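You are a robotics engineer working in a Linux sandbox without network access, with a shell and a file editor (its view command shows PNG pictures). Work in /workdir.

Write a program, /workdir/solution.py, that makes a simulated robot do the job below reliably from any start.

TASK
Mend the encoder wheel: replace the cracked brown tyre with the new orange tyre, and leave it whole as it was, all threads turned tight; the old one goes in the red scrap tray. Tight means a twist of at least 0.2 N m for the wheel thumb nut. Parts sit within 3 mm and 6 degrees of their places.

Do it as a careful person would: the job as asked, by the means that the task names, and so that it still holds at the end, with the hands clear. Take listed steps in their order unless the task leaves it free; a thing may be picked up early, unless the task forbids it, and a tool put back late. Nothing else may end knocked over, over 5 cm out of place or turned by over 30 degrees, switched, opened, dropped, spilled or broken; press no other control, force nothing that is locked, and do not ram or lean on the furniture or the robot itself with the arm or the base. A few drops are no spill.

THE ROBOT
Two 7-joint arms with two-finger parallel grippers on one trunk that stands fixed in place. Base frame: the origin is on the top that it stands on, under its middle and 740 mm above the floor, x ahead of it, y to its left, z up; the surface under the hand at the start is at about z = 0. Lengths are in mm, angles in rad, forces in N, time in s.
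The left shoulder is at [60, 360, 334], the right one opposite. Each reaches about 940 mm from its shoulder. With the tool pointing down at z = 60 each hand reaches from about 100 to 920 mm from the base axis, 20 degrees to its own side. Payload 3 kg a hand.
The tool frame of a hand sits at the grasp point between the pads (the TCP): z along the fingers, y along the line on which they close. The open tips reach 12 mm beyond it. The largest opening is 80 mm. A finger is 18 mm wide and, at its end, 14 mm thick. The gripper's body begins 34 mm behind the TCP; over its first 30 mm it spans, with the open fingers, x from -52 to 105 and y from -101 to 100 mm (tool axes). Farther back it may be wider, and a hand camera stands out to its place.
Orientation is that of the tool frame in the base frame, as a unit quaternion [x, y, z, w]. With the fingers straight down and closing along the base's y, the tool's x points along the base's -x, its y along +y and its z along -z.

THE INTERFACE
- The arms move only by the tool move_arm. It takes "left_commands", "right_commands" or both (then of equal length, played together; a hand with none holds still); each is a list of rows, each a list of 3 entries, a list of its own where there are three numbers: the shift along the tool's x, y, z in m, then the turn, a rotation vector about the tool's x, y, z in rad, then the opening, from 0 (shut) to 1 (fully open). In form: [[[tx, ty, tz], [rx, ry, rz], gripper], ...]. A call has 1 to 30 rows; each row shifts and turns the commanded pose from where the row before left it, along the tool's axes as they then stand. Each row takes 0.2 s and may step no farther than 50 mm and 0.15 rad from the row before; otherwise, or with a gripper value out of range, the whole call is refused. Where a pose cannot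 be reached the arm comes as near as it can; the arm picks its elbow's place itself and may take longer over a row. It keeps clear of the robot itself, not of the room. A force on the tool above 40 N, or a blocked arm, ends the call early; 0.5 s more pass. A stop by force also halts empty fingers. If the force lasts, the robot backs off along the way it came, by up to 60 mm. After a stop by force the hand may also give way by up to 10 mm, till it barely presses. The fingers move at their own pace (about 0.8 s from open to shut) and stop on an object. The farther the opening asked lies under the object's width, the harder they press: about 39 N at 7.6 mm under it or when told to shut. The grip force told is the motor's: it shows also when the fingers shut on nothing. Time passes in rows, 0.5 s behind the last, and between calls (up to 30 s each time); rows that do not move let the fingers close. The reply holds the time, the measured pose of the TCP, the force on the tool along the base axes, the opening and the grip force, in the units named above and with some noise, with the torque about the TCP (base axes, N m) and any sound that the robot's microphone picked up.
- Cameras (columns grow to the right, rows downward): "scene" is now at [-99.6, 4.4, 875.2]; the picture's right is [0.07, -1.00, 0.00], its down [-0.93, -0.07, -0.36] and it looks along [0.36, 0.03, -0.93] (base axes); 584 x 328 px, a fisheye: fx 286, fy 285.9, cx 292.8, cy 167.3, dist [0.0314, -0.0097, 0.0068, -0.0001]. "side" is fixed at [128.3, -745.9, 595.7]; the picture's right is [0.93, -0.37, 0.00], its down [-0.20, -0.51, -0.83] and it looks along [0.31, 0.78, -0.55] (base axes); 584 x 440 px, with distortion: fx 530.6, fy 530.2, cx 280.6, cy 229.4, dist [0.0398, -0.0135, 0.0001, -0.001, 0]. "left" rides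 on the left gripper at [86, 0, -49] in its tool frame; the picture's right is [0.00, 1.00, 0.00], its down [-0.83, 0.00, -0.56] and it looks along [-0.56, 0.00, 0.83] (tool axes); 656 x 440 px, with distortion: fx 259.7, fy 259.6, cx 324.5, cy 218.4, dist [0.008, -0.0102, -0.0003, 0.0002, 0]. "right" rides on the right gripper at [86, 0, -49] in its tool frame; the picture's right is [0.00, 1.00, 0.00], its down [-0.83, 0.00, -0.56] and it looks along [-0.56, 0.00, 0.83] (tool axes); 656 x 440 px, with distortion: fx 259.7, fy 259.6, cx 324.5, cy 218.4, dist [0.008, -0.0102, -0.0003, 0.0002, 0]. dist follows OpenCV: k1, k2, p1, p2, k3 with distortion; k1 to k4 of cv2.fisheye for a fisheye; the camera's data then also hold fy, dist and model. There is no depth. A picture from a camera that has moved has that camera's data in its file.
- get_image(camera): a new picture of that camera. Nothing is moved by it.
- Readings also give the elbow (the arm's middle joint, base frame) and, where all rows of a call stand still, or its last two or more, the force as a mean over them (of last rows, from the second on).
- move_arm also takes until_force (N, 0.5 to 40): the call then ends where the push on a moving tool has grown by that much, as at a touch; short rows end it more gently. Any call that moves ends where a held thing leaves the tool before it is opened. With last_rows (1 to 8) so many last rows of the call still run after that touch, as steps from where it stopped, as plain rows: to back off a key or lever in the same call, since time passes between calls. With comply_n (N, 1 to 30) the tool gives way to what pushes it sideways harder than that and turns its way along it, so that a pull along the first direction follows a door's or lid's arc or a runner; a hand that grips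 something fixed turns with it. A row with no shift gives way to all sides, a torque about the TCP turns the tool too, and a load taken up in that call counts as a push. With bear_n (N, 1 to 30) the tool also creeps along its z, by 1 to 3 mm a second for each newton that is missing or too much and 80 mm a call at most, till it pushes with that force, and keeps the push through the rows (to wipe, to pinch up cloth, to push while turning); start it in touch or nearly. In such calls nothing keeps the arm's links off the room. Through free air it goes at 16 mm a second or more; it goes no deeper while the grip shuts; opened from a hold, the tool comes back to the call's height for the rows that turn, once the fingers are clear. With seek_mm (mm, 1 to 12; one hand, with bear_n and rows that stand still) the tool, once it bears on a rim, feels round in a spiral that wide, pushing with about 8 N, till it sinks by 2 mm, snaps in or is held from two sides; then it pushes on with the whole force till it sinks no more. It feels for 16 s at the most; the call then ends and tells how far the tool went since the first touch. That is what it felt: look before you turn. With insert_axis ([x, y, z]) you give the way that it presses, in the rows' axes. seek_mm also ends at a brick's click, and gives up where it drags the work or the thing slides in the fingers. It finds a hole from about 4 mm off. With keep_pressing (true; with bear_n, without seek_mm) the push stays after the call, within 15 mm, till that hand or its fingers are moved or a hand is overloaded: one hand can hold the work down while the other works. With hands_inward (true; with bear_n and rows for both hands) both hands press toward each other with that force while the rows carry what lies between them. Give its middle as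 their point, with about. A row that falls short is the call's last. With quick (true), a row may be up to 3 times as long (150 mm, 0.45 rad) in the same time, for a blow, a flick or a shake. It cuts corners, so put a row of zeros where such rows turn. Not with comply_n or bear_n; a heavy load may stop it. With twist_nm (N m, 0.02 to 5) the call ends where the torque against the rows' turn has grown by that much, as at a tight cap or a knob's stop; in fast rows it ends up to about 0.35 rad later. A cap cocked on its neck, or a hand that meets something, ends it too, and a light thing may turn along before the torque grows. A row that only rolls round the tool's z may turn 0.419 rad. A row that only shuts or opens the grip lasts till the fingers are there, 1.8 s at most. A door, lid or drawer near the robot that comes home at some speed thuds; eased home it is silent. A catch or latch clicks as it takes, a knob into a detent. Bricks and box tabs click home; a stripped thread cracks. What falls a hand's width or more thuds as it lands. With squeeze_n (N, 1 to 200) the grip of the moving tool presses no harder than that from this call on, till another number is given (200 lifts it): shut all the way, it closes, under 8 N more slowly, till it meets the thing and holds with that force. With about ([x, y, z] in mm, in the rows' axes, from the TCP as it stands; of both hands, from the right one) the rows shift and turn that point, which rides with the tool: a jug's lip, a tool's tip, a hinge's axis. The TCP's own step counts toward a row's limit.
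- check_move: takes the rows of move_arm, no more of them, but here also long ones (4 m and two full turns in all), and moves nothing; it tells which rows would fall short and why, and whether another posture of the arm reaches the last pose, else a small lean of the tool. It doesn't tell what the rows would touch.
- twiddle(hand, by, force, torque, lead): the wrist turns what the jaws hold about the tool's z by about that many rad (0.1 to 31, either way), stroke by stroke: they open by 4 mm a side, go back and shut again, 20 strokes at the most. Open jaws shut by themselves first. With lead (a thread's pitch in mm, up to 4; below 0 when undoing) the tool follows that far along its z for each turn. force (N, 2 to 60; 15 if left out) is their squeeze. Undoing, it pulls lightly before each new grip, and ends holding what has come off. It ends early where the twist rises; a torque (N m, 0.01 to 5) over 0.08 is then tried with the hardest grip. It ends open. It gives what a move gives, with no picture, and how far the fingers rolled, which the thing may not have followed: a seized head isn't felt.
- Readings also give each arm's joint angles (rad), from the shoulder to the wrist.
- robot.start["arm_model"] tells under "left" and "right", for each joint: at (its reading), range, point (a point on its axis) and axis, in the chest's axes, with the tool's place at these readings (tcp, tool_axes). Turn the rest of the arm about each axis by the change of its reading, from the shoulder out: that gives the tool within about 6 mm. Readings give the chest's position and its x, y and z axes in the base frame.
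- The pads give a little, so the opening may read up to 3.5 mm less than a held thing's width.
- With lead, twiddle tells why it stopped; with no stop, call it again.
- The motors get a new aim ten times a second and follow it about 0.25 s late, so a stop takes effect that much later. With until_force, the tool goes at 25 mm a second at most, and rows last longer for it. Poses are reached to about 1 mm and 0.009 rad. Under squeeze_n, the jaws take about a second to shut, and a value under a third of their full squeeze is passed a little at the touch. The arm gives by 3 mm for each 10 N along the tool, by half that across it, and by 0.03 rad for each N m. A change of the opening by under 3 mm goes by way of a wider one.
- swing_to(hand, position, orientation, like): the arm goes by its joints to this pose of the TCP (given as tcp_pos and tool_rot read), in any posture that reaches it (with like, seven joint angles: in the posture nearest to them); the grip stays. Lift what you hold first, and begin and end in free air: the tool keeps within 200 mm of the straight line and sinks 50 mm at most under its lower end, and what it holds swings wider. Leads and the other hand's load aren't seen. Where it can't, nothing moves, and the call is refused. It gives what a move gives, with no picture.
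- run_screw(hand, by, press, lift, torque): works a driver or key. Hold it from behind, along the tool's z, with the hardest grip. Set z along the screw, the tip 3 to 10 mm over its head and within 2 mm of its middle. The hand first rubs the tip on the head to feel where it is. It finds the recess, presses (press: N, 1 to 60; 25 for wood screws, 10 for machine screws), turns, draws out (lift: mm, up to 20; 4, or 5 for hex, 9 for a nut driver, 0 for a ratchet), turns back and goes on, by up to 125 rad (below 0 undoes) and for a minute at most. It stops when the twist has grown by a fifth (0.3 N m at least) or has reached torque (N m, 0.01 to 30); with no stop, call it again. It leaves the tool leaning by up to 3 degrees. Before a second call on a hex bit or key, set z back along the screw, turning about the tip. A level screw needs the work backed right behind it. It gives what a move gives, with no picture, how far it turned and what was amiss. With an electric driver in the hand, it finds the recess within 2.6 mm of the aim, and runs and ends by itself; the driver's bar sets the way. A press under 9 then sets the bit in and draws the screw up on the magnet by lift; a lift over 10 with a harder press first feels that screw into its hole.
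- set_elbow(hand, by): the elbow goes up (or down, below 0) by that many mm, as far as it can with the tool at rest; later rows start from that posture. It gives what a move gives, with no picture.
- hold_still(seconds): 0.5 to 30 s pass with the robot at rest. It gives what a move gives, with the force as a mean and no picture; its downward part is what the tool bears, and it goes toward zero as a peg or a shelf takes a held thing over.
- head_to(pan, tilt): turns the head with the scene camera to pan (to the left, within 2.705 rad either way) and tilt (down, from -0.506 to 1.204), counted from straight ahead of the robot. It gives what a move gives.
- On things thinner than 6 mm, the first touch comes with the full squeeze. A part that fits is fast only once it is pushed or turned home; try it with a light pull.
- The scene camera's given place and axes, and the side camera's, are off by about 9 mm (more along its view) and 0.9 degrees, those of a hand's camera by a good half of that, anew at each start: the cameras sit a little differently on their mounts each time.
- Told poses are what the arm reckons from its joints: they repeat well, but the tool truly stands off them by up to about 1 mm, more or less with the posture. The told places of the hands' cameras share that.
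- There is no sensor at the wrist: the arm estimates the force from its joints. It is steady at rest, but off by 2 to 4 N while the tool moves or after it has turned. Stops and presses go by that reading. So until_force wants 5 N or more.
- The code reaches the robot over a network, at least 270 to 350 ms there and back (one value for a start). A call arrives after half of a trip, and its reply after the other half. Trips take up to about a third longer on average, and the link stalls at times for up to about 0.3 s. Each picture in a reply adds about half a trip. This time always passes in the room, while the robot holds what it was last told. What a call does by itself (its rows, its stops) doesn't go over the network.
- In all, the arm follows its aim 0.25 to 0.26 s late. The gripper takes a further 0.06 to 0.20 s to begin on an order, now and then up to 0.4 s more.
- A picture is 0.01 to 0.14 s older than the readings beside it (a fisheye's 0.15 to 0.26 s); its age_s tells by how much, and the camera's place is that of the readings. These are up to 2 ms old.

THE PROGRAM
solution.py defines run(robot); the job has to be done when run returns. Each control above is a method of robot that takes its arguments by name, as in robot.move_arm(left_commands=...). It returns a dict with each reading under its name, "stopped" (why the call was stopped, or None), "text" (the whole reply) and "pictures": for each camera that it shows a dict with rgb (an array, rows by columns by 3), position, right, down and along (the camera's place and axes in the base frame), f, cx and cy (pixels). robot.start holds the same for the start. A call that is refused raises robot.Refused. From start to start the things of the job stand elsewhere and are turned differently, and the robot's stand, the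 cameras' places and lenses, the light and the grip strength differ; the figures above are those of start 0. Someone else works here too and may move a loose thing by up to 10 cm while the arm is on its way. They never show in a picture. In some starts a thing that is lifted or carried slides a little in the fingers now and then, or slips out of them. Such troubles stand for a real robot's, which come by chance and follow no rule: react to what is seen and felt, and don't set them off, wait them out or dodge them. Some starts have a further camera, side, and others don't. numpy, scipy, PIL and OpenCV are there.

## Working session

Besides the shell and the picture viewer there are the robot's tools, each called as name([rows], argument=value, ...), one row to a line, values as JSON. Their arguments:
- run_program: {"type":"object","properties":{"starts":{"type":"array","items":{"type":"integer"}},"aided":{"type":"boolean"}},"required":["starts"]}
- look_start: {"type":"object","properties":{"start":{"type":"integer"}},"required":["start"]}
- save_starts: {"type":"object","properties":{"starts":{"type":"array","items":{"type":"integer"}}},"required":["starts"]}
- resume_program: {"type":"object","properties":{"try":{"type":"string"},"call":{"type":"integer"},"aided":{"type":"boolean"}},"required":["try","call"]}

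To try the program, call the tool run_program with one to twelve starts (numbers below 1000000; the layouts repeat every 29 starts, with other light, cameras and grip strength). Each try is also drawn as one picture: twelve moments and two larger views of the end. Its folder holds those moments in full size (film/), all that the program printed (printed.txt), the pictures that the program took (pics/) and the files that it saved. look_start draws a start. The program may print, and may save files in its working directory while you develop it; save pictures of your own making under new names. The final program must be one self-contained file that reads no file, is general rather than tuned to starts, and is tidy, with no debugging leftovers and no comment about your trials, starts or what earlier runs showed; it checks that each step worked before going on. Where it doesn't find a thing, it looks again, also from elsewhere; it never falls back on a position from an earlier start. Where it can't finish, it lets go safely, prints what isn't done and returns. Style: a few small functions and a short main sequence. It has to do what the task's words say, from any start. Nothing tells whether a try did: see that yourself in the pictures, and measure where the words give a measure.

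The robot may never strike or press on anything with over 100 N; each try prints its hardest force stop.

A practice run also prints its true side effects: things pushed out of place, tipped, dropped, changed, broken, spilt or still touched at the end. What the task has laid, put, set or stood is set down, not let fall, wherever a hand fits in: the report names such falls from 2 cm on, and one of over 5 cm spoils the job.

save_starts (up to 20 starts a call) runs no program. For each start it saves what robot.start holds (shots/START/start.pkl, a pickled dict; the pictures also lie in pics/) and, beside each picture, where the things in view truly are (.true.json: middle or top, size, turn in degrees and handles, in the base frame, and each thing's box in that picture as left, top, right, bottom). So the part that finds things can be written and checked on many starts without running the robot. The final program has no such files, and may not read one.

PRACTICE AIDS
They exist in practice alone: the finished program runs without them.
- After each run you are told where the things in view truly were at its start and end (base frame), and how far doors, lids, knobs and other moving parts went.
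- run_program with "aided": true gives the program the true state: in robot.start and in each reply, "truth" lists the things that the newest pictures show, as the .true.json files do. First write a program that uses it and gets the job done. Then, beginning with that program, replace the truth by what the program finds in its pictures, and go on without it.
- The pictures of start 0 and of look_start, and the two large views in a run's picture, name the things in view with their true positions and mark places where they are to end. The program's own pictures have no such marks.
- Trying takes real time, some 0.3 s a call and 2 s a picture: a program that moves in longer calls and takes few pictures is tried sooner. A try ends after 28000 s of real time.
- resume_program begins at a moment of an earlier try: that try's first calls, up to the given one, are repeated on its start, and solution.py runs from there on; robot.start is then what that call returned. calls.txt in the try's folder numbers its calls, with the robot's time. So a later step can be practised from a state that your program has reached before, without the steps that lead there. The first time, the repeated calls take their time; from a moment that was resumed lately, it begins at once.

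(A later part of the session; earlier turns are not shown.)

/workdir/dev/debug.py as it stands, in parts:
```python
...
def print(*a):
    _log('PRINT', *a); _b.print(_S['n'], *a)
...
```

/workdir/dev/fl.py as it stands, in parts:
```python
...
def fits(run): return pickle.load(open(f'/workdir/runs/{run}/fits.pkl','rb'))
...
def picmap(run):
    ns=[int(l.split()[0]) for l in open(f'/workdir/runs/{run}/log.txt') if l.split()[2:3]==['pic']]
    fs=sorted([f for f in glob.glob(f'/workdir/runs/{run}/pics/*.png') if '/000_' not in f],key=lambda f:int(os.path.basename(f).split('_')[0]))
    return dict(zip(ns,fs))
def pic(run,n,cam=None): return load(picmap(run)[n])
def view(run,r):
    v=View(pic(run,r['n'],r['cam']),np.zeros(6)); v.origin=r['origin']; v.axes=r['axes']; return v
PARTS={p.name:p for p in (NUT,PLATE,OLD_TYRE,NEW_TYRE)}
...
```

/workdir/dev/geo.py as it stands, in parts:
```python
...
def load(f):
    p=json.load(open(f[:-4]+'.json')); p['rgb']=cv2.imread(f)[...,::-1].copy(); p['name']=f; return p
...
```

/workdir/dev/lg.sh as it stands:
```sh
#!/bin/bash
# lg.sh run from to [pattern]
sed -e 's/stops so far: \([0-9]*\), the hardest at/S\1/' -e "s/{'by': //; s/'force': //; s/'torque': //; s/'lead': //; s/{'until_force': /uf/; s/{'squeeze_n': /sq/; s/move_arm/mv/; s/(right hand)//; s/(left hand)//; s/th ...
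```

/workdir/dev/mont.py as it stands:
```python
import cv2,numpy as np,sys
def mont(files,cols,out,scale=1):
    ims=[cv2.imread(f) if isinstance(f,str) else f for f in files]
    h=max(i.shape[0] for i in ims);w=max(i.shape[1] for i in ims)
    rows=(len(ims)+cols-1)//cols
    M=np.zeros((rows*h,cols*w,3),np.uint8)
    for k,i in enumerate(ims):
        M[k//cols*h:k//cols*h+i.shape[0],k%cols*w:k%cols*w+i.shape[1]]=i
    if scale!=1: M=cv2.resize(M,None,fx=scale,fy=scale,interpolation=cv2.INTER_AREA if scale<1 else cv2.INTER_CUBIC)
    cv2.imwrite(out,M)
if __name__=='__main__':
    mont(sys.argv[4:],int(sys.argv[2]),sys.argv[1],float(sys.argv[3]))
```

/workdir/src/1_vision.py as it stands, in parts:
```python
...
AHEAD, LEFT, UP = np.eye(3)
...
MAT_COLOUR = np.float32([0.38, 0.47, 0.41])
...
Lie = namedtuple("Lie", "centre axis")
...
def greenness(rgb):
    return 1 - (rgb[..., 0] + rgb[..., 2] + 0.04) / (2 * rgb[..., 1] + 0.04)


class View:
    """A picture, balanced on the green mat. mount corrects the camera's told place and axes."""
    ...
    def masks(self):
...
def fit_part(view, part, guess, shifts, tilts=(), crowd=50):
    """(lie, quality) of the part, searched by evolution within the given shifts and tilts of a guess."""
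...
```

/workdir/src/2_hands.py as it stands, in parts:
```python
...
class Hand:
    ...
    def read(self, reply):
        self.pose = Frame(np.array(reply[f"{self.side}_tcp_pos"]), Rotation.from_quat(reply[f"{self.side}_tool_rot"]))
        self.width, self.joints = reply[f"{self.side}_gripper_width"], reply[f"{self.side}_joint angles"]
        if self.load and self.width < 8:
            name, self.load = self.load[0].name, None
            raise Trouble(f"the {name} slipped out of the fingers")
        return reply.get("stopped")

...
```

run_program(starts=[2,3,6,8,26,27,28,23], aided=true)

```text
start 2: the program ran to its end; ended at 712 s after 393 calls; force stops 0; side effects: none; picture: runs/021_start2/film.png
truly, at the start (base frame, mm): new orange tyre middle [336.0, 208.0, 8.0], turned 110.0 degrees; blue side plate middle [220.0, 150.0, 91.0], turned -90.0 degrees; wheel thumb nut middle [220.0, 150.0, 105.0], turned -90.0 degrees; cracked brown tyre middle [220.0, 150.0, 76.0], turned -90.0 degrees; scrap top [270.0, -85.0, 4.0], turned -90.0 degrees; leaflet middle [520.0, 253.0, 133.0], turned -88.0 degrees; smooth black tyre middle [335.0, 350.0, 8.0], turned -90.0 degrees; red scrap tray middle [270.0, -85.0, 14.0], turned -90.0 degrees
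truly, at the end (base frame, mm): new orange tyre middle [220.0, 150.0, 76.0], turned -117.0 degrees; blue side plate middle [220.0, 150.0, 91.0], turned -87.0 degrees; wheel thumb nut middle [220.0, 150.0, 105.0], turned -72.0 degrees; cracked brown tyre middle [269.0, -85.0, 12.0], turned -90.0 degrees; scrap top [270.0, -85.0, 4.0], turned -90.0 degrees; red scrap tray middle [270.0, -85.0, 14.0], turned -90.0 degrees; plunger needle middle [245.0, -360.0, 29.0], turned -90.0 degrees; core tube middle [315.0, -365.0, 26.0], turned -90.0 degrees; small blue seal middle [172.0, -345.0, 4.0], turned -90.0 degrees; plunger needle middle [245.0, -405.0, 29.0], turned -90.0 degrees; needle holder middle [245.0, -405.0, 14.0], turned -90.0 degrees; core tube middle [311.0, -425.0, 26.0], turned -90.0 degrees; small blue seal middle [176.0, -405.0, 4.0], turned -90.0 degrees; plunger needle middle [245.0, -450.0, 29.0], turned -90.0 degrees
393 The wheel has its new tyre, the nut is tight, and the old tyre is in the tray.

start 3: the program ran to its end; ended at 693 s after 424 calls; force stops 0; side effects: none; picture: runs/021_start3/film.png
truly, at the start (base frame, mm): new orange tyre middle [67.0, 198.0, 8.0], turned 93.0 degrees; blue side plate middle [220.0, 100.0, 91.0], turned -90.0 degrees; wheel thumb nut middle [220.0, 100.0, 105.0], turned -90.0 degrees; cracked brown tyre middle [220.0, 100.0, 76.0], turned -90.0 degrees; scrap top [270.0, -135.0, 4.0], turned -90.0 degrees; leaflet middle [489.0, 208.0, 133.0], turned -91.0 degrees; smooth black tyre middle [335.0, 300.0, 8.0], turned -90.0 degrees; red scrap tray middle [270.0, -135.0, 14.0], turned -90.0 degrees
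truly, at the end (base frame, mm): new orange tyre middle [220.0, 100.0, 76.0], turned 60.0 degrees; blue side plate middle [220.0, 100.0, 91.0], turned 24.0 degrees; wheel thumb nut middle [220.0, 100.0, 105.0], turned 81.0 degrees; cracked brown tyre middle [269.0, -135.0, 12.0], turned -90.0 degrees; scrap top [270.0, -135.0, 4.0], turned -90.0 degrees; red scrap tray middle [270.0, -135.0, 14.0], turned -90.0 degrees; plunger needle middle [245.0, -410.0, 29.0], turned -90.0 degrees; core tube middle [315.0, -415.0, 26.0], turned -90.0 degrees; small blue seal middle [172.0, -395.0, 4.0], turned -90.0 degrees; plunger needle middle [245.0, -455.0, 29.0], turned -90.0 degrees; needle holder middle [245.0, -455.0, 14.0], turned -90.0 degrees; core tube middle [311.0, -475.0, 26.0], turned -90.0 degrees; small blue seal middle [176.0, -455.0, 4.0], turned -90.0 degrees; plunger needle middle [245.0, -500.0, 29.0], turned -90.0 degrees
424 The wheel has its new tyre, the nut is tight, and the old tyre is in the tray.

start 6: the program ran to its end; ended at 744 s after 427 calls; force stops 0; side effects: none; picture: runs/021_start6/film.png
truly, at the start (base frame, mm): new orange tyre middle [234.0, 198.0, 8.0], turned 41.0 degrees; blue side plate middle [220.0, 50.0, 91.0], turned -90.0 degrees; wheel thumb nut middle [220.0, 50.0, 105.0], turned -90.0 degrees; cracked brown tyre middle [220.0, 50.0, 76.0], turned -90.0 degrees; scrap top [270.0, -185.0, 4.0], turned -90.0 degrees; leaflet middle [478.0, -48.0, 133.0], turned -87.0 degrees; smooth black tyre middle [335.0, 250.0, 8.0], turned -90.0 degrees; red scrap tray middle [270.0, -185.0, 14.0], turned -90.0 degrees
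truly, at the end (base frame, mm): new orange tyre middle [220.0, 50.0, 76.0], turned -80.0 degrees; blue side plate middle [220.0, 50.0, 91.0], turned -91.0 degrees; wheel thumb nut middle [220.0, 50.0, 105.0], turned -38.0 degrees; cracked brown tyre middle [268.0, -185.0, 12.0], turned -90.0 degrees; scrap top [270.0, -185.0, 4.0], turned -90.0 degrees; red scrap tray middle [270.0, -185.0, 14.0], turned -90.0 degrees; leaflet middle [478.0, -48.0, 133.0], turned -87.0 degrees; core tube middle [315.0, -465.0, 26.0], turned -90.0 degrees; needle holder middle [245.0, -505.0, 14.0], turned -90.0 degrees; core tube middle [311.0, -525.0, 26.0], turned -90.0 degrees; plunger needle middle [245.0, -550.0, 29.0], turned -90.0 degrees
427 The wheel has its new tyre, the nut is tight, and the old tyre is in the tray.

start 8: the program ran to its end; ended at 811 s after 1221 calls; force stops 0; side effects: none; picture: runs/021_start8/film.png
truly, at the start (base frame, mm): new orange tyre middle [307.0, 384.0, 8.0], turned -11.0 degrees; blue side plate middle [220.0, 100.0, 91.0], turned -90.0 degrees; wheel thumb nut middle [220.0, 100.0, 105.0], turned -90.0 degrees; cracked brown tyre middle [220.0, 100.0, 76.0], turned -90.0 degrees; scrap top [270.0, -135.0, 4.0], turned -90.0 degrees; leaflet middle [521.0, 19.0, 133.0], turned -92.0 degrees; red scrap tray middle [270.0, -135.0, 14.0], turned -90.0 degrees; smooth black tyre middle [335.0, 300.0, 8.0], turned -90.0 degrees
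truly, at the end (base frame, mm): new orange tyre middle [307.0, 384.0, 8.0], turned -11.0 degrees; blue side plate middle [269.0, 240.0, 7.0], turned -105.0 degrees; wheel thumb nut middle [178.0, -33.0, 8.0], turned -74.0 degrees; cracked brown tyre middle [270.0, -134.0, 12.0], turned -90.0 degrees; scrap top [270.0, -135.0, 4.0], turned -90.0 degrees; smooth black tyre middle [335.0, 300.0, 8.0], turned -90.0 degrees; leaflet middle [521.0, 19.0, 133.0], turned -92.0 degrees
289 Trouble: the new tyre has moved
373 Trouble: the new tyre has moved
457 Trouble: the new tyre has moved
541 Trouble: the new tyre has moved
625 Trouble: the new tyre has moved
716 Trouble: the new tyre has moved
800 Trouble: the new tyre has moved
884 Trouble: the new tyre has moved
968 Trouble: the new tyre has moved
1052 Trouble: the new tyre has moved
1136 Trouble: the new tyre has moved
1220 Trouble: the new tyre has moved
1220 Stopped: too many troubles with the new tyre. Not done: put on the new tyre; put back the side plate; screw the thumb nut tight; see that the old tyre is still in the tray; move the hands clear

start 26: the program ran to its end; ended at 939 s after 544 calls; force stops 0; side effects: none; picture: runs/021_start26/film.png
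truly, at the start (base frame, mm): new orange tyre middle [152.0, 264.0, 8.0], turned -99.0 degrees; blue side plate middle [170.0, 50.0, 91.0], turned -90.0 degrees; wheel thumb nut middle [170.0, 50.0, 105.0], turned -90.0 degrees; cracked brown tyre middle [170.0, 50.0, 76.0], turned -90.0 degrees; scrap top [220.0, -185.0, 4.0], turned -90.0 degrees; leaflet middle [483.0, 49.0, 133.0], turned -91.0 degrees; red scrap tray middle [220.0, -185.0, 14.0], turned -90.0 degrees; smooth black tyre middle [285.0, 250.0, 8.0], turned -90.0 degrees
truly, at the end (base frame, mm): new orange tyre middle [170.0, 50.0, 76.0], turned -80.0 degrees; blue side plate middle [169.0, 50.0, 91.0], turned 142.0 degrees; wheel thumb nut middle [170.0, 50.0, 105.0], turned -26.0 degrees; cracked brown tyre middle [218.0, -187.0, 12.0], turned -98.0 degrees; scrap top [220.0, -185.0, 4.0], turned -90.0 degrees; red scrap tray middle [220.0, -185.0, 14.0], turned -90.0 degrees; core tube middle [265.0, -465.0, 26.0], turned -90.0 degrees; small blue seal middle [122.0, -445.0, 4.0], turned -90.0 degrees; leaflet middle [483.0, 49.0, 133.0], turned -91.0 degrees; needle holder middle [195.0, -505.0, 14.0], turned -90.0 degrees; core tube middle [261.0, -525.0, 26.0], turned -90.0 degrees; small blue seal middle [126.0, -505.0, 4.0], turned -90.0 degrees
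181 Trouble: the side plate slipped out of the fingers
292 Trouble: the new tyre slipped out of the fingers
544 The wheel has its new tyre, the nut is tight, and the old tyre is in the tray.

start 27: the program ran to its end; ended at 781 s after 436 calls; force stops 0; side effects: none; picture: runs/021_start27/film.png
truly, at the start (base frame, mm): new orange tyre middle [292.0, 269.0, 8.0], turned -3.0 degrees; blue side plate middle [270.0, 50.0, 91.0], turned -90.0 degrees; wheel thumb nut middle [270.0, 50.0, 105.0], turned -90.0 degrees; cracked brown tyre middle [270.0, 50.0, 76.0], turned -90.0 degrees; scrap top [320.0, -185.0, 4.0], turned -90.0 degrees; leaflet middle [572.0, 92.0, 133.0], turned -87.0 degrees; smooth black tyre middle [385.0, 250.0, 8.0], turned -90.0 degrees; red scrap tray middle [320.0, -185.0, 14.0], turned -90.0 degrees
truly, at the end (base frame, mm): new orange tyre middle [270.0, 50.0, 76.0], turned 11.0 degrees; blue side plate middle [270.0, 49.0, 91.0], turned 14.0 degrees; wheel thumb nut middle [270.0, 50.0, 105.0], turned 129.0 degrees; cracked brown tyre middle [306.0, -186.0, 12.0], turned 74.0 degrees; scrap top [320.0, -185.0, 4.0], turned -90.0 degrees; red scrap tray middle [320.0, -185.0, 14.0], turned -90.0 degrees; plunger needle middle [295.0, -460.0, 29.0], turned -90.0 degrees; core tube middle [365.0, -465.0, 26.0], turned -90.0 degrees; small blue seal middle [222.0, -445.0, 4.0], turned -90.0 degrees; plunger needle middle [295.0, -505.0, 29.0], turned -90.0 degrees; needle holder middle [295.0, -505.0, 14.0], turned -90.0 degrees; leaflet middle [572.0, 92.0, 133.0], turned -87.0 degrees; core tube middle [361.0, -525.0, 26.0], turned -90.0 degrees; small blue seal middle [226.0, -505.0, 4.0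], turned -90.0 degrees; plunger needle middle [295.0, -550.0, 29.0], turned -90.0 degrees
211 Trouble: the old tyre slipped out of the fingers
297 Trouble: the thumb nut has moved
436 The wheel has its new tyre, the nut is tight, and the old tyre is in the tray.

start 28: the program ran to its end; ended at 876 s after 501 calls; force stops 0; side effects: none; picture: runs/021_start28/film.png
truly, at the start (base frame, mm): new orange tyre middle [220.0, 338.0, 8.0], turned 117.0 degrees; blue side plate middle [270.0, 150.0, 91.0], turned -90.0 degrees; wheel thumb nut middle [270.0, 150.0, 105.0], turned -90.0 degrees; cracked brown tyre middle [270.0, 150.0, 76.0], turned -90.0 degrees; scrap top [320.0, -85.0, 4.0], turned -90.0 degrees; leaflet middle [560.0, 88.0, 133.0], turned -92.0 degrees; red scrap tray middle [320.0, -85.0, 14.0], turned -90.0 degrees; smooth black tyre middle [385.0, 350.0, 8.0], turned -90.0 degrees
truly, at the end (base frame, mm): new orange tyre middle [270.0, 151.0, 76.0], turned -52.0 degrees; blue side plate middle [269.0, 150.0, 91.0], turned -93.0 degrees; wheel thumb nut middle [270.0, 150.0, 105.0], turned 26.0 degrees; cracked brown tyre middle [319.0, -85.0, 12.0], turned -90.0 degrees; scrap top [320.0, -85.0, 4.0], turned -90.0 degrees; red scrap tray middle [320.0, -85.0, 14.0], turned -90.0 degrees; leaflet middle [560.0, 88.0, 133.0], turned -92.0 degrees; plunger needle middle [295.0, -360.0, 29.0], turned -90.0 degrees; core tube middle [365.0, -365.0, 26.0], turned -90.0 degrees; small blue seal middle [222.0, -345.0, 4.0], turned -90.0 degrees; plunger needle middle [295.0, -405.0, 29.0], turned -90.0 degrees; needle holder middle [295.0, -405.0, 14.0], turned -90.0 degrees; core tube middle [361.0, -425.0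, 26.0], turned -90.0 degrees; small blue seal middle [226.0, -405.0, 4.0], turned -90.0 degrees
218 Trouble: the new tyre has moved
245 Trouble: the right hand did not get to [223. 397. 151.]: out of reach
501 The wheel has its new tyre, the nut is tight, and the old tyre is in the tray.

start 23: the program ran to its end; ended at 709 s after 397 calls; force stops 0; side effects: none; picture: runs/021_start23/film.png
truly, at the start (base frame, mm): new orange tyre middle [109.0, 97.0, 8.0], turned 89.0 degrees; blue side plate middle [270.0, 50.0, 91.0], turned -90.0 degrees; wheel thumb nut middle [270.0, 50.0, 105.0], turned -90.0 degrees; cracked brown tyre middle [270.0, 50.0, 76.0], turned -90.0 degrees; scrap top [320.0, -185.0, 4.0], turned -90.0 degrees; leaflet middle [571.0, -9.0, 133.0], turned -94.0 degrees; smooth black tyre middle [385.0, 250.0, 8.0], turned -90.0 degrees; red scrap tray middle [320.0, -185.0, 14.0], turned -90.0 degrees; core tube middle [365.0, -465.0, 26.0], turned -90.0 degrees; plunger needle middle [295.0, -460.0, 29.0], turned -90.0 degrees; core tube middle [361.0, -525.0, 26.0], turned -90.0 degrees
truly, at the end (base frame, mm): new orange tyre middle [270.0, 50.0, 76.0], turned -159.0 degrees; blue side plate middle [270.0, 49.0, 91.0], turned -85.0 degrees; wheel thumb nut middle [270.0, 50.0, 105.0], turned 102.0 degrees; cracked brown tyre middle [319.0, -184.0, 12.0], turned -90.0 degrees; scrap top [320.0, -185.0, 4.0], turned -90.0 degrees; red scrap tray middle [320.0, -185.0, 14.0], turned -90.0 degrees; leaflet middle [571.0, -9.0, 133.0], turned -94.0 degrees; plunger needle middle [295.0, -460.0, 29.0], turned -90.0 degrees; core tube middle [365.0, -465.0, 26.0], turned -90.0 degrees; small blue seal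 middle [222.0, -445.0, 4.0], turned -90.0 degrees; plunger needle middle [295.0, -505.0, 29.0], turned -90.0 degrees; needle holder middle [295.0, -505.0, 14.0], turned -90.0 degrees; core tube middle [361.0, -525.0, 26.0], turned -90.0 degrees; small blue seal middle [226.0, -505.0, 4.0], turned -90.0 degrees
397 The wheel has its new tyre, the nut is tight, and the old tyre is in the tray.
```

```bash
cd /workdir; W=220 dev/lg.sh 021_start8 200 300 | grep -v check_move; W=220 dev/lg.sh 021_start8 200 300 check_move | cut -d' ' -f4- | sed 's/[0-9]\+/N/g' | sort | uniq -c | sort -rn | head -5; echo; W=220 dev/lg.sh 021_start28 195 300 | grep -v -E "check_move|fit_any_way<lie_among"| head -90
```

```text
200 343 mv r 4 [271.8, -133.6, 52.6] yaw -0.00 [ 0. -0.] w 65.0 g 0.0 F [-1.1, 2.3, -3.4] Tz -0.04 j [ 0.2 0.1 0.4 2.9 -0.7 0.1 1.3]
200 343 >>> free_hands
201 345 mv r 4 [271.6, -134.8, 149.3] yaw 0.00 [-0. 0.] w 65.0 g 0.1 F [-0.6, 2.3, -2.7] Tz -0.04 j [ 0.2 -0.4 0.8 3. 0.6 0.6 0.4]
201 345 >>> find old tyre
201 345 >>> look_at
202 345 POSE vantage right [ 270. -134. 150.] yaw -0.00 [ 0. 0. -1.] clear 60 strain 1 cpu 0.1
203 345 FIT fit_any_way<lie_among old tyre [ 270.45 -132.83 12.57] [0. 0.] up q 0.39 TRUE [270, -134, 12] 0 -90.0 err [0.4 1.2 0.6]
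203 345 FIT fit_any_way<lie_among old tyre [ 270.84 -132.91 12.62] [-3. 1.] up q 0.41 TRUE [270, -134, 12] 0 -90.0 err [0.8 1.1 0.6]
203 345 FIT fit_any_way<lie_among old tyre [ 275.64 -132.41 13.34] [49. 3.] DOWN q 0.33 TRUE [270, -134, 12] 0 -90.0 err [5.6 1.6 1.3]
203 345 FIT fit_any_way<lie_among old tyre [ 274.34 -133.16 7.43] [-34. 35.] up q 0.27 TRUE [270, -134, 12] 0 -90.0 err [ 4.3 0.8 -4.6]
203 345 >>> in_tray old tyre
203 345 >>> locate_tray
203 345 >>> look_at
204 345 POSE vantage right [ 270. -134. 150.] yaw -0.00 [ 0. 0. -1.] clear 60 strain 1 cpu 0.1
205 345 TRAY (array([ 270., -135., 0.]), np.float64(-0.0)) [([270, -135, 14], -90.0)]
205 345 >>> bring new tyre
205 345 >>> free_hands
205 345 >>> find new tyre
205 345 >>> look_at
212 345 POSE vantage right [306.91 326.74 150. ] yaw -0.00 [ 0. 0. -1.] clear 20 strain 0 cpu 0.1
214 354 mv r 16 [308.9, 328, 151.4] yaw 0.00 [-0. -0.] w 65.0 g 0.3 F [1.6, 0.7, -3.3] Tz -0.06 j [ 0.7 0.9 0.7 1.4 -0.6 1.1 1.5]
215 356 mv r 1 [306.4, 326.2, 148.4] yaw -0.01 [-0. 0.] w 65.0 g 0.2 F [1.5, 2.2, -1.8] Tz -0.11 j [ 0.7 0.9 0.7 1.4 -0.6 1.1 1.5]
216 356 FIT fit_any_way<lie_among new tyre [306.04 383.67 11.79] [0. 0.] up q 0.63 TRUE [307, 384, 8] 0 -11.0 err [-1. -0.3 3.8]
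216 356 FIT fit_any_way<lie_among new tyre [306.63 384.11 10.71] [-1. -1.] up q 0.64 TRUE [307, 384, 8] 0 -11.0 err [-0.4 0.1 2.7]
216 356 FIT fit_any_way<lie_among new tyre [310.2 386.78 12.78] [40. 28.] DOWN q 0.58 TRUE [307, 384, 8] 0 -11.0 err [3.2 2.8 4.8]
216 356 FIT fit_any_way<lie_among new tyre [310.15 386.81 12.82] [40. 28.] DOWN q 0.56 TRUE [307, 384, 8] 0 -11.0 err [3.2 2.8 4.8]
216 356 >>> pick_up new tyre
279 356 POSE pick_up right [306.04 383.67 19.41] yaw 1.05 [ 0.15 0.26 -0.96] clear 14 strain 0 cpu 0.2
280 376 mv r 1 sq200} [306.4, 326.1, 148.4] yaw -0.01 [-0. 0.] w 73.2 g 0.1 F [-0.6, 1.6, -2.5] Tz -0.05 j [ 0.7 0.9 0.7 1.4 -0.6 1.1 1.5]
284 380 mv r 11 [305.9, 325.9, 150.1] yaw 1.05 [0.15 0.26] w 73.2 g 0.0 F [0.7, 2.7, -2.4] Tz -0.12 j [ 0.5 0.9 0.9 1.6 -1. 0.8 0.8]
285 381 mv r 2 [306.7, 383.4, 149.6] yaw 1.04 [0.15 0.25] w 73.2 g 0.0 F [1.1, 1.1, -3.4] Tz 0.03 j [ 0.7 1. 0.8 1.4 -1. 0.9 0.7]
286 382 mv r 3 [305.6, 384.8, 65.5] yaw 1.05 [0.15 0.26] w 73.2 g 0.0 F [1.6, 2.4, -2.2] Tz -0.04 j [ 0.7 1.2 0.8 1.3 -1.1 0.8 0.7]
287 382 FIT fit_any_way<lie_near new tyre [307.17 383.54 8.72] [0. 0.] up q 0.67 TRUE [307, 384, 8] 0 -11.0 err [ 0.2 -0.5 0.7]
287 382 FIT fit_any_way<lie_near new tyre [307.3 383.84 8.75] [-0. -1.] up q 0.69 TRUE [307, 384, 8] 0 -11.0 err [ 0.3 -0.2 0.7]
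288 385 mv r 7 uf7} [307.5, 383.1, 37.3] yaw 1.05 [0.15 0.25] w 73.2 g 0.1 F [-0.1, 0.7, -0.5] Tz 0.12 j [ 0.7 1.2 0.7 1.3 -1.1 0.7 0.7]
289 385 FIT fit_any_way<lie_near new tyre [307.37 383.68 8.48] [0. 0.] up q 0.06 TRUE [307, 384, 8] 0 -11.0 err [ 0.4 -0.3 0.5]
289 385 FIT fit_any_way<lie_near new tyre [307.52 383.87 7.81] [0. 1.] up q 0.06 TRUE [307, 384, 8] 0 -11.0 err [ 0.5 -0.1 -0.2]
289 385 PRINT Trouble: the new tyre has moved
289 385 >>> free_hands
290 387 mv r 4 [306.7, 382.8, 150.7] yaw 1.05 [0.15 0.26] w 73.2 g 0.0 F [-2.2, -0.2, -1.5] Tz -0.08 j [ 0.7 1. 0.8 1.4 -1. 0.9 0.7]
290 387 >>> find new tyre
290 387 >>> look_at
295 387 POSE vantage right [306.04 333.67 150. ] yaw -0.00 [ 0. 0. -1.] clear 20 strain 0 cpu 0.1
298 391 mv r 2 [306.3, 333.3, 150.7] yaw 1.05 [0.15 0.26] w 73.2 g 0.1 F [0.1, 0.9, -0.7] Tz -0.05 j [ 0.5 0.9 0.9 1.6 -1. 0.8 0.8]
299 394 mv r 11 [306.9, 332.9, 150.3] yaw -0.00 [-0.01 -0. ] w 73.2 g 0.1 F [-3.6, -1.3, -1] Tz 0.05 j [ 0.6 1.1 0.9 1.3 -0.9 1.2 1.6]
300 394 FIT fit_any_way<lie_among new tyre [306.19 383.55 11.87] [0. 0.] up q 0.64 TRUE [307, 384, 8] 0 -11.0 err [-0.8 -0.5 3.9]
300 394 FIT fit_any_way<lie_among new tyre [306.94 384.08 10.45] [-2. -1.] up q 0.65 TRUE [307, 384, 8] 0 -11.0 err [-0.1 0.1 2.4]
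300 394 FIT fit_any_way<lie_among new tyre [310.22 386.37 12.62] [39. 26.] DOWN q 0.58 TRUE [307, 384, 8] 0 -11.0 err [3.2 2.4 4.6]
300 394 FIT fit_any_way<lie_among new tyre [310.1 386.26 13.01] [40. 26.] DOWN q 0.55 TRUE [307, 384, 8] 0 -11.0 err [3.1 2.3 5. ]
300 394 >>> pick_up new tyre
     16 right hand would fall short: row N, N (row N: the arm would meet the other arm; short by N.N mm and N.N rad; another posture of t
      8 right hand would fall short: row N, N (row N: the arm would meet the other arm; short by N.N mm and N.N rad; another posture of
      7 right hand would fall short: row N, N, N (row N: the arm would meet the other arm; short by N.N mm and N.N rad; another posture o
      6 right hand would fall short: row N, N, N (row N: the arm would meet the other arm; short by N.N mm and N.N rad; another posture 
      4 right hand would fall short: row N, N, N, N, N, N (row N: the arm would meet the other arm; short by N.N mm and N.N rad; another 

196 359 mv r 1 [319.7, -83.7, 150.4] yaw -0.00 [0. 0.] w 55.2 g 47.7 F [-1.5, 0.6, -1.5] Tz -0.02 j [ 0.8 -0.1 0.1 2.8 0. 0.5 0.8]
197 361 mv r 3 [318.4, -84.5, 62.3] yaw -0.00 [-0.01 0. ] w 55.2 g 47.7 F [2.4, 0.4, 0.1] Tz 0.09 j [ 0.7 0.2 0.1 2.8 -0. 0.2 0.8]
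198 361 FIT <genexpr><lie_in_hand old tyre [317.88 -84.7 56.22] [-2. 0.] up q 0.37 TRUE [318, -85, 57] 0 -89.0 err [-0.1 0.3 -0.8]
198 361 FIT <genexpr><lie_in_hand old tyre [317.83 -84.71 56.25] [-2. 0.] up q 0.37 TRUE [318, -85, 57] 0 -89.0 err [-0.2 0.3 -0.7]
199 364 mv r 8 uf7} [319.9, -84.4, 26.1] yaw -0.00 [-0.04 -0. ] w 55.2 g 47.9 F [-1.4, 0.2, -0.4] Tz -0.05 j [0.7 0.3 0.1 2.7 0. 0.1 0.8]
200 367 mv r 13 uf7} [319.3, -84.5, 18.6] yaw -0.00 [-0.04 -0. ] w 55.2 g 48.4 F [0.1, -0.4, -0.5] Tz -0.06 j [ 0.7 0.3 0.1 2.7 -0. 0.1 0.8] stopped in row 11 : touch
201 368 mv r 1 [319.2, -84.4, 19.7] yaw -0.00 [-0.04 -0. ] w 55.2 g 48.2 F [0.1, -0.9, -1.2] Tz -0.15 j [ 0.7 0.3 0.1 2.7 -0. 0.1 0.8]
202 370 mv r 1 sq200} [319.1, -84.4, 19.6] yaw -0.00 [-0.04 -0. ] w 65.1 g 0.1 F [0.4, -0.7, -1.1] Tz -0.15 j [ 0.7 0.3 0.1 2.7 -0. 0.1 0.8]
203 371 mv r 4 [319.4, -84.5, 54.9] yaw -0.00 [-0.04 -0. ] w 65.1 g 0.0 F [-0.4, 0.9, -2.5] Tz -0.23 j [0.7 0.2 0.1 2.8 0. 0.2 0.8]
203 371 >>> free_hands
204 373 mv r 4 [319.5, -85.2, 149.5] yaw -0.00 [-0.04 -0. ] w 65.1 g 0.1 F [0.2, -0.4, -1.4] Tz -0.1 j [ 0.7 -0.1 0.2 2.8 0.1 0.5 0.7]
204 373 >>> find old tyre
204 373 >>> look_at
205 373 POSE vantage right [319. -85. 150.] yaw -0.00 [ 0. 0. -1.] clear 99 strain 0 cpu 0.1
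206 373 >>> in_tray old tyre
206 373 >>> locate_tray
206 373 >>> look_at
207 373 POSE vantage right [319. -85. 150.] yaw -0.00 [ 0. 0. -1.] clear 99 strain 0 cpu 0.1
208 373 TRAY (array([319., -85., 0.]), np.float64(-0.0)) [([320, -85, 14], -90.0)]
208 373 >>> bring new tyre
208 373 >>> free_hands
208 373 >>> find new tyre
208 373 >>> look_at
209 373 POSE vantage right [288.58 264.85 150. ] yaw 0.79 [ 0. 0. -1.] clear 20 strain 0 cpu 0.1
211 380 mv r 12 [287.8, 265.3, 150.4] yaw 0.79 [-0. 0.] w 65.1 g 0.0 F [0.5, 0.2, -1.5] Tz -0.15 j [ 0.9 0.6 0.3 1.7 -0.2 0.8 0.6]
212 380 >>> pick_up new tyre
213 380 POSE pick_up right [219.47 335.52 18.52] yaw -3.14 [-0.3 -0. -0.96] clear 16 strain 0 cpu 0.1
214 382 mv r 1 sq200} [288.1, 265, 150.5] yaw 0.79 [-0. 0.01] w 73.2 g 0.1 F [0.5, -0.1, -0.9] Tz -0.19 j [ 0.9 0.6 0.3 1.7 -0.2 0.8 0.6]
216 389 mv r 21 [219, 336, 150.7] yaw -3.14 [-0.29 -0.01] w 73.2 g 0.0 F [0.3, 1.2, -0.2] Tz -0.21 j [ 0.5 1.4 1.4 1.3 -1.1 1.4 -1.4]
217 391 mv r 3 [219.7, 335.4, 62.9] yaw 3.14 [-0.3 -0. ] w 73.2 g 0.0 F [-1.5, 0.9, 1.7] Tz -0.08 j [ 0.5 1.5 1.3 1.3 -1.1 1.3 -1.4]
218 391 FIT fit_any_way<lie_near new tyre [222.53 342.84 5.92] [0. 0.] up q 0.02 TRUE [223, 390, 8] 0 114.0 err [ -0.5 -47.2 -2.1]
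218 391 FIT fit_any_way<lie_near new tyre [210.62 345.66 10.57] [-22. -0.] up q 0.03 TRUE [223, 390, 8] 0 114.0 err [-12.4 -44.3 2.6]
218 391 PRINT Trouble: the new tyre has moved
218 391 >>> free_hands
219 393 mv r 3 [219.7, 334.7, 150.6] yaw 3.14 [-0.29 0. ] w 73.2 g 0.0 F [1.7, -0.4, -1.3] Tz -0.28 j [ 0.5 1.4 1.4 1.3 -1.1 1.4 -1.4]
219 393 >>> find new tyre
219 393 >>> look_at
220 395 mv r 10 [219.7, 334.7, 224.7] yaw 3.14 [-0.3 0. ] w 73.2 g 0.1 F [0.2, 0.6, -0.1] Tz -0.39 j [ 0.5 1.3 1.5 1.3 -1. 1.5 -1.4]
221 399 swing_to r 0 {'position': [335.34318742241584, -128.08163259443123, 460], 'like': [0.7, -0.7, 0, 2.3, 0, 1.5, 0.7], 'orientation': [0, 1, 0, 6.123233995736766e-17]} [335.6, -128.1, 459.7] yaw 0.00 [-0. -0.] w 73.
225 399 POSE vantage right [290.18 264.81 150. ] yaw 0.79 [ 0. 0. -1.] clear 20 strain 0 cpu 0.1
227 405 mv r 14 [290.2, 265.5, 459.2] yaw 0.78 [ 0. -0.] w 73.2 g 0.1 F [0, 0.5, -1.8] Tz -0.15 j [ 1. 0.4 0.3 1.2 -0.1 1.5 0.5]
228 408 mv r 11 [290.5, 264.4, 150.1] yaw 0.79 [ 0. -0.] w 73.2 g 0.0 F [-0.8, 0.2, 0.1] Tz -0.03 j [ 1. 0.6 0.2 1.7 -0.2 0.8 0.5]
229 408 >>> look_at
230 408 POSE vantage right [293.85 325.87 150. ] yaw 0.79 [ 0. 0. -1.] clear 20 strain 0 cpu 0.1
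232 413 mv r 3 [294, 325.5, 151.1] yaw 0.79 [-0. -0.] w 73.2 g 0.0 F [1.2, 1.1, -0.8] Tz -0.13 j [ 0.6 1. 1. 1.4 -0.9 1.2 0.9]
233 413 >>> pick_up new tyre
240 413 POSE pick_up right [223. 397.5 19.28] yaw -0.26 [-0.62 0.17 -0.76] clear 14 strain 0 cpu 0.1
241 417 mv r 1 sq200} [294.2, 325.7, 150.6] yaw 0.79 [-0.01 0. ] w 73.2 g 0.0 F [0.9, 1.4, -1.6] Tz -0.13 j [ 0.6 1. 1. 1.4 -0.9 1.2 0.9]
243 420 mv r 14 [282.2, 339.2, 150.5] yaw 0.60 [-0.11 -0.07] w 73.2 g 0.1 F [-0.7, -0.5, -0.8] Tz -0.07 j [ 0.5 1.5 1.5 1.2 -1.3 1.6 1.1]
244 421 mv r 12 [282, 339.2, 150.6] yaw 0.60 [-0.11 -0.07] w 73.2 g 0.2 F [-0.8, -0.9, -0.6] Tz -0.09 j [ 0.5 1.5 1.5 1.2 -1.3 1.6 1.1]
245 422 mv r 12 [282, 339.2, 150.5] yaw 0.60 [-0.11 -0.07] w 73.2 g 0.1 F [-1.1, -1.1, -0.3] Tz -0.09 j [ 0.5 1.5 1.5 1.2 -1.3 1.6 1.1]
245 422 PRINT Trouble: the right hand did not get to [223. 397. 151.]: out of reach
245 422 >>> free_hands
245 422 >>> find new tyre
245 422 >>> look_at
246 424 mv r 10 [282.3, 339.4, 248.2] yaw 0.60 [-0.11 -0.07] w 73.2 g 0.2 F [0.1, 1.5, -0.6] Tz -0.13 j [ 0.6 1.4 1.6 1.1 -1.3 1.7 1.1]
247 429 swing_to r 0 {'position': [335.34318742241584, -128.08163259443123, 460], 'like': [0.7, -0.7, 0, 2.3, 0, 1.5, 0.7], 'orientation': [0, 1, 0, 6.123233995736766e-17]} [335, -128.7, 459.6] yaw 0.00 [-0. 0.] w 73.2 g
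275 429 POSE vantage right [323. 297.5 150. ] yaw 1.57 [ 0. 0. -1.] clear 42 strain 0 cpu 0.1
277 444 mv r 15 [324.4, 298.6, 459.3] yaw 1.57 [ 0. -0.01] w 73.2 g 0.0 F [-0.6, -0.8, -1.1] Tz -0.18 j [ 1. 0.6 0.3 0.8 -0.2 1.7 -0.3]
278 447 mv r 11 [322.5, 298.6, 150.5] yaw 1.57 [0. 0.] w 73.2 g 0.1 F [-0.7, -0.2, -0.2] Tz -0.16 j [ 1. 0.7 0.2 1.5 -0.2 0.9 -0.3]
279 447 >>> pick_up new tyre
289 447 POSE pick_up right [224.65 396.84 18.75] yaw 2.62 [-0.4 0.23 -0.89] clear 0 strain 0 cpu 0.1
290 453 mv r 1 sq200} [322.4, 298.6, 150.6] yaw 1.57 [0. 0.] w 73.2 g 0.1 F [-0.9, 0, 0.2] Tz -0.22 j [ 1. 0.7 0.2 1.5 -0.2 0.9 -0.3]
292 458 mv r 12 [224.5, 396.4, 150.7] yaw 2.62 [-0.4 0.23] w 73.2 g 0.1 F [0.1, 1, -0.7] Tz -0.15 j [ 0.5 1.6 1.5 1.2 -1.1 1.2 -1. ]
293 460 mv r 3 [224.9, 397.7, 64.1] yaw 2.62 [-0.4 0.23] w 73.2 g 0.2 F [-0.4, -0.4, -0.1] Tz -0.24 j [ 0.6 1.5 1.2 1.2 -0.9 1. -1.1]
294 460 FIT fit_any_way<lie_near new tyre [224.36 398.39 8.62] [0. 0.] up q 0.70 TRUE [224, 400, 8] 0 114.0 err [ 0.4 -1.6 0.6]
294 460 FIT fit_any_way<lie_near new tyre [224.14 398.53 8.49] [ 0. -0.] up q 0.70 TRUE [224, 400, 8] 0 114.0 err [ 0.1 -1.5 0.5]
295 462 mv r 7 uf7} [224.8, 397.5, 38.8] yaw 2.62 [-0.4 0.23] w 73.2 g 0.1 F [-0.5, 0.7, 0] Tz 0.12 j [ 0.6 1.5 1.1 1.1 -0.8 0.9 -1.1]
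296 462 FIT fit_any_way<lie_near new tyre [224.48 398.27 8.5 ] [0. 0.] up q 0.69 TRUE [224, 400, 8] 0 114.0 err [ 0.5 -1.7 0.5]
296 462 FIT fit_any_way<lie_near new tyre [223.39 399.05 7.28] [-1. 0.] up q 0.69 TRUE [224, 400, 8] 0 114.0 err [-0.6 -1. -0.7]
297 465 mv r 6 uf7} [223.6, 398.2, 16.7] yaw 2.62 [-0.4 0.23] w 73.2 g 0.1 F [0.3, -0.5, -1.4] Tz -0.06 j [ 0.7 1.5 1.1 1.1 -0.8 0.9 -1.1]
298 467 mv r 1 sq200} [223.7, 398.1, 16.5] yaw 2.62 [-0.4 0.23] w 54.6 g 48.1 F [0.3, -0.8, -1.1] Tz -0.05 j [ 0.7 1.5 1.1 1.1 -0.8 0.9 -1.1]
299 469 mv r 6 [224.9, 397.8, 36.8] yaw 2.62 [-0.4 0.23] w 54.6 g 48.3 F [-0.7, 2.1, -1.3] Tz -0.24 j [ 0.6 1.5 1.1 1.1 -0.8 0.9 -1.1]
300 472 mv r 10 [224.8, 398.5, 95.9] yaw 2.62 [-0.4 0.23] w 54.6 g 47.8 F [0.6, -0.2, -1.2] Tz -0.36 j [ 0.6 1.4 1.1 1.2 -0.8 1. -1.1]
```

```bash
cd /workdir && cat > /tmp/f.py <<'EOF'
exec(open('/workdir/dev/fl.py').read().split("if __name__")[0])
ims=[]
for n in (287,289):
    p=pic('021_start8',n); v=View(p,np.zeros(6))
    g=greenness(cv2.GaussianBlur(p['rgb'].astype(np.float32)/255,(0,0),3))
    print(np.percentile(g,[10,50,80,90,99]), (v.rgb.mean((0,1))/p['rgb'].mean((0,1))*255))
    ims+=[p['rgb'][...,::-1].copy(),(np.clip(v.rgb,0,1)*255).astype(np.uint8)[...,::-1].copy(),(np.dstack([v.masks['brown'],v.masks['mat'],v.masks['orange']])*255).astype(np.uint8)]
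mont([cv2.resize(i,None,fx=.7,fy=.7) for i in ims],3,'/workdir/dev/a.png')
EOF
python3 /tmp/f.py
```

```text
[0.02 0.13 0.21 0.32 0.49] [5.59 3.62 5.21]
[0.02 0.13 0.26 0.38 0.49] [8.6  4.71 7.56]
```

View /workdir/dev/a.png

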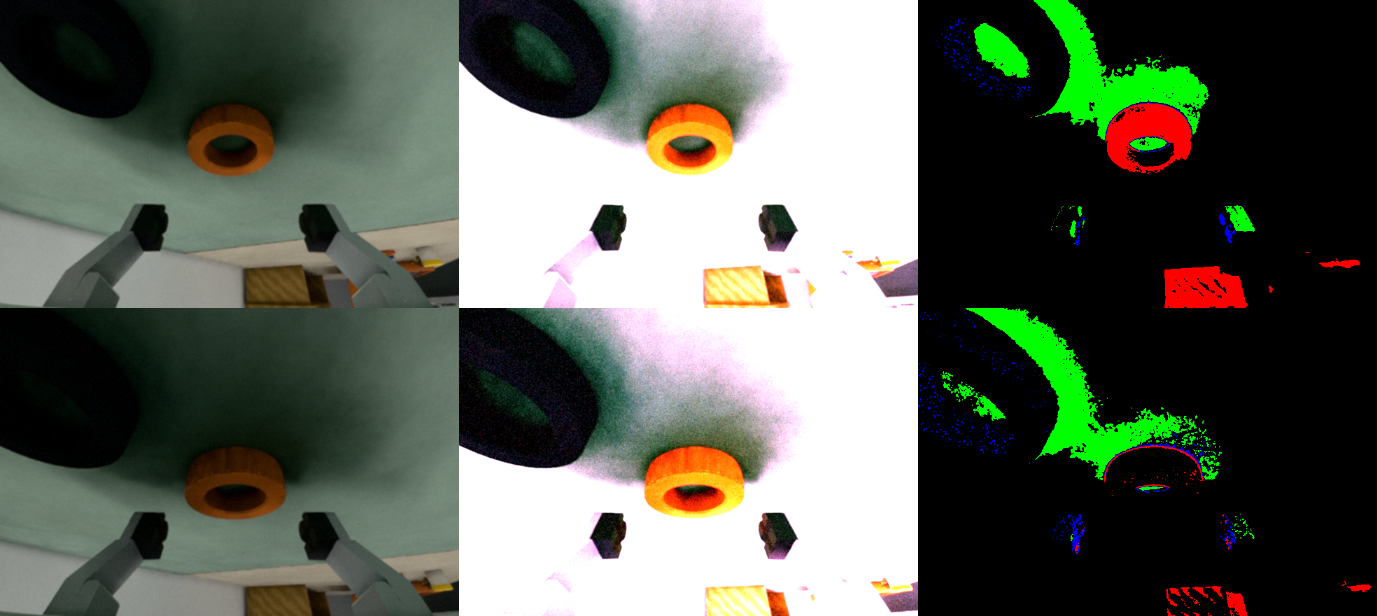

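```bash
cd /workdir && cat > /tmp/f.py <<'EOF'
exec(open('/workdir/dev/fl.py').read().split("if __name__")[0])
for run in sorted(glob.glob('/workdir/runs/02[01]*')):
    run=os.path.basename(run)
    for cam in ('left','right'):
        G=[];N=[]
        for n,f in list(picmap(run).items())[:110]:
            if cam not in f: continue
            rgb=load(f)['rgb'].astype(np.float32)/255; soft=cv2.GaussianBlur(rgb,(0,0),3); g=greenness(soft)
            m=np.median(soft[g>np.percentile(g,90)-0.04],0); G.append([MAT_COLOUR[1]/m[1],m[0]/m[1],m[2]/m[1]])
            e=soft[...,1]-soft[...,::2].max(-1); m=np.median(soft[e>0.7*np.percentile(e,90)],0); N.append([MAT_COLOUR[1]/m[1],m[0]/m[1],m[2]/m[1]])
        if G:
            G=np.array(G);N=np.array(N); print(run[4:],cam[0],'A',G[0],np.percentile(G[:,0]/G[0,0],[0,50,100]),np.percentile(G[:,1]/G[0,1],[0,50,100]),'| E',N[0],np.percentile(N[:,0]/N[0,0],[0,50,100]),np.percentile(N[:,1]/N[0,1],[0,50,100]),np.percentile(N[:,2]/N[0,2],[0,100]))
EOF
python3 /tmp/f.py
```

```text
start0 l A [1.04 0.83 0.9 ] [0.88 0.98 1.09] [1.   1.   1.01] | E [1.03 0.83 0.9 ] [0.87 0.97 1.06] [1.   1.   1.01] [1.   1.01]
start0 r A [0.89 0.83 0.89] [0.97 1.07 2.11] [0.9  1.   1.01] | E [0.89 0.83 0.9 ] [0.96 1.07 1.4 ] [0.97 1.   1.01] [0.99 1.01]
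start1 l A [0.89 0.86 0.87] [0.93 1.06 1.83] [0.89 1.   1.01] | E [0.87 0.86 0.87] [0.88 1.03 1.51] [0.96 1.   1.01] [0.97 1.01]
start14 l A [1.07 0.81 0.93] [0.85 0.96 1.11] [0.98 1.   1.01] | E [1.06 0.81 0.93] [0.84 0.95 1.05] [0.98 1.   1.01] [1.   1.01]
start14 r A [1.06 0.83 0.93] [0.9  1.02 2.  ] [0.85 1.   1.01] | E [1.05 0.83 0.93] [0.9  1.02 1.32] [0.96 1.   1.01] [0.98 1.01]
start17 l A [0.9  0.85 0.91] [0.92 1.01 1.11] [1.   1.   1.01] | E [0.89 0.85 0.91] [0.9 1.  1.1] [1.   1.   1.01] [1. 1.]
start17 r A [0.92 0.86 0.91] [0.88 0.99 2.45] [0.78 1.   1.01] | E [0.91 0.86 0.91] [0.87 0.98 2.22] [0.82 1.   1.01] [0.91 1.01]
start2 r A [1.04 0.81 0.91] [0.87 1.04 1.77] [0.88 1.   1.01] | E [1.03 0.81 0.91] [0.87 1.04 1.3 ] [0.97 1.   1.01] [0.98 1.01]
start23 r A [0.98 0.85 0.91] [0.89 1.01 1.75] [0.89 1.   1.01] | E [0.97 0.85 0.91] [0.89 1.   1.15] [0.98 1.   1.01] [0.99 1.  ]
start26 l A [0.95 0.86 0.89] [0.97 1.04 1.13] [1.   1.   1.01] | E [0.94 0.86 0.89] [0.94 1.02 1.12] [1.   1.01 1.01] [1.   1.01]
start26 r A [0.88 0.84 0.91] [0.91 1.06 2.42] [0.81 1.   1.01] | E [0.87 0.84 0.91] [0.89 1.03 2.21] [0.84 1.   1.01] [0.89 1.01]
start27 l A [0.91 0.83 0.86] [1.  1.1 1.2] [0.99 1.   1.  ] | E [0.91 0.83 0.86] [1.   1.1  1.18] [1. 1. 1.] [1.   1.01]
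start27 r A [0.85 0.86 0.86] [0.96 1.06 2.7 ] [0.81 1.   1.01] | E [0.85 0.86 0.87] [0.96 1.05 1.38] [0.97 1.   1.01] [0.98 1.01]
start28 r A [0.94 0.85 0.84] [0.91 1.   2.46] [0.78 1.   1.01] | E [0.93 0.85 0.85] [0.88 0.99 1.91] [0.83 1.   1.01] [0.82 1.01]
start3 r A [0.89 0.85 0.93] [0.99 1.14 1.99] [0.89 1.   1.01] | E [0.87 0.85 0.93] [0.98 1.12 1.59] [0.92 1.   1.02] [0.97 1.01]
start6 l A [0.84 0.83 0.86] [0.94 1.01 1.27] [1.   1.01 1.01] | E [0.83 0.83 0.86] [0.93 1.   1.12] [1.   1.01 1.02] [1.   1.01]
start6 r A [0.94 0.86 0.85] [0.92 1.   2.5 ] [0.85 1.   1.01] | E [0.94 0.86 0.85] [0.9  0.98 1.35] [0.99 1.   1.01] [0.98 1.01]
start8 r A [0.86 0.86 0.88] [0.96 1.2  5.68] [0.51 0.98 1.01] | E [0.86 0.86 0.88] [0.95 1.13 1.69] [0.95 0.99 1.01] [0.97 1.  ]
```

```bash
cd /workdir && cat > dev/b4.py <<'EOF'
# colour balance variants
exec(open('/workdir/dev/fl.py').read().split("if __name__")[0])
from multiprocessing import Pool
cv2.setNumThreads(1)
def variants(rgb,first):
    soft=cv2.GaussianBlur(rgb,(0,0),3); g=greenness(soft)
    A=np.median(soft[g>np.percentile(g,90)-0.04],0)
    e=soft[...,1]-soft[...,::2].max(-1); E=np.median(soft[e>0.7*np.percentile(e,90)],0)
    lit=soft[soft[...,1]>0.2]; gl=greenness(lit); B=np.median(lit[gl>np.percentile(gl,90)-0.04],0)
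    return A,E,B,first if first is not None else E
def one(run):
    out=[]; ns=set(); D=fits(run); first={m['cam']:variants(pic(run,m['n'][0])['rgb'].astype(np.float32)/255,None)[1] for m in D['mounts']}
    for r in D['fits']:
        t=r['truth']
        if not t or (r['n'],r['part']) in ns or 'nut_gap' in r['who'] or 'find_nut' in r['who']: continue
        ns.add((r['n'],r['part'])); c=np.array(t['centre'],float)
        if np.linalg.norm(c-r['guess'][0])>20 or c[2]>300 or 4<t['tilt']<176: continue
        kind=('hand' if 'in_hand' in r['who'] else 'wheel' if c[2]>60 else 'mat')+('-low' if r['origin'][2]<130 else '')
        if not kind.endswith('low') and len(ns)%3: continue
        P=PARTS[r['part']]; qs=[]; rgb=pic(run,r['n'])['rgb'].astype(np.float32)/255
        for m in variants(rgb,first[r['cam']]):
            v=view(run,r); v.rgb=rgb*MAT_COLOUR/m
            qs.append(fit_part(v,P,Lie(c,UP if t['tilt']<90 else -UP),5*np.eye(3),crowd=20)[1])
        out.append(((P.name,kind),run,r['n'],qs))
    return out
if __name__=='__main__':
    with Pool(2) as p: R=sum(p.map(one,[os.path.basename(a) for a in sys.argv[1:]],1),[])
    for k in sorted(set(r[0] for r in R)):
        g=[r for r in R if r[0]==k]; A=np.array([r[3] for r in g])
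        print(' '.join(k).ljust(22),str(len(g)).rjust(3),'min',A.min(0),'p10',np.percentile(A,10,0),'med',np.median(A,0),'%s:%d'%g[A[:,-1].argmin()][1:3])
EOF
time python3 dev/b4.py runs/02[01]*
```

```text
new tyre hand            9 min [0.33 0.32 0.33 0.36] p10 [0.38 0.38 0.38 0.39] med [0.43 0.42 0.43 0.44] 021_start28:343
new tyre hand-low        4 min [0.34 0.31 0.34 0.3 ] p10 [0.36 0.33 0.36 0.31] med [0.41 0.38 0.41 0.34] 020_start17:280
new tyre mat             5 min [0.6  0.59 0.6  0.6 ] p10 [0.6 0.6 0.6 0.6] med [0.65 0.65 0.65 0.61] 021_start26:271
new tyre mat-low        56 min [0.04 0.51 0.51 0.32] p10 [0.12 0.51 0.53 0.44] med [0.62 0.56 0.61 0.51] 021_start8:1052
new tyre wheel           5 min [0.53 0.53 0.53 0.52] p10 [0.54 0.54 0.54 0.53] med [0.55 0.55 0.55 0.54] 020_start0:270
old tyre hand-low       11 min [0.18 0.16 0.18 0.16] p10 [0.21 0.22 0.21 0.21] med [0.28 0.28 0.28 0.28] 021_start6:223
old tyre mat            13 min [0.25 0.29 0.28 0.34] p10 [0.33 0.34 0.34 0.36] med [0.39 0.39 0.39 0.38] 021_start23:205
old tyre wheel          12 min [0.42 0.4  0.41 0.4 ] p10 [0.42 0.41 0.41 0.4 ] med [0.46 0.45 0.46 0.45] 020_start1:179
side plate hand         10 min [0.53 0.52 0.52 0.5 ] p10 [0.53 0.52 0.52 0.51] med [0.56 0.56 0.56 0.55] 020_start1:256
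side plate hand-low     11 min [0.49 0.48 0.49 0.35] p10 [0.5  0.49 0.5  0.4 ] med [0.57 0.5  0.54 0.47] 021_start8:161
side plate mat           6 min [0.67 0.67 0.67 0.66] p10 [0.69 0.69 0.69 0.67] med [0.72 0.72 0.72 0.72] 020_start1:169
side plate mat-low      20 min [0.67 0.58 0.64 0.54] p10 [0.69 0.6  0.66 0.58] med [0.73 0.69 0.7  0.65] 021_start27:268
side plate wheel        16 min [0.47 0.47 0.47 0.45] p10 [0.51 0.5  0.51 0.51] med [0.57 0.56 0.57 0.55] 020_start0:148
thumb nut hand           8 min [0.54 0.54 0.54 0.54] p10 [0.54 0.54 0.54 0.54] med [0.56 0.56 0.56 0.56] 021_start26:428
thumb nut hand-low      11 min [0.4  0.31 0.35 0.11] p10 [0.47 0.47 0.47 0.46] med [0.53 0.53 0.53 0.5 ] 021_start8:131
thumb nut mat            7 min [0.65 0.65 0.65 0.65] p10 [0.65 0.65 0.65 0.65] med [0.67 0.67 0.67 0.66] 021_start28:389
thumb nut mat-low       24 min [0.52 0.51 0.51 0.49] p10 [0.58 0.55 0.56 0.53] med [0.64 0.63 0.63 0.61] 021_start27:314
thumb nut wheel         17 min [0.4  0.4  0.4  0.38] p10 [0.46 0.46 0.46 0.46] med [0.51 0.51 0.51 0.51] 021_start8:43
real	0m59.822s
user	1m47.053s
sys	0m5.330s
```

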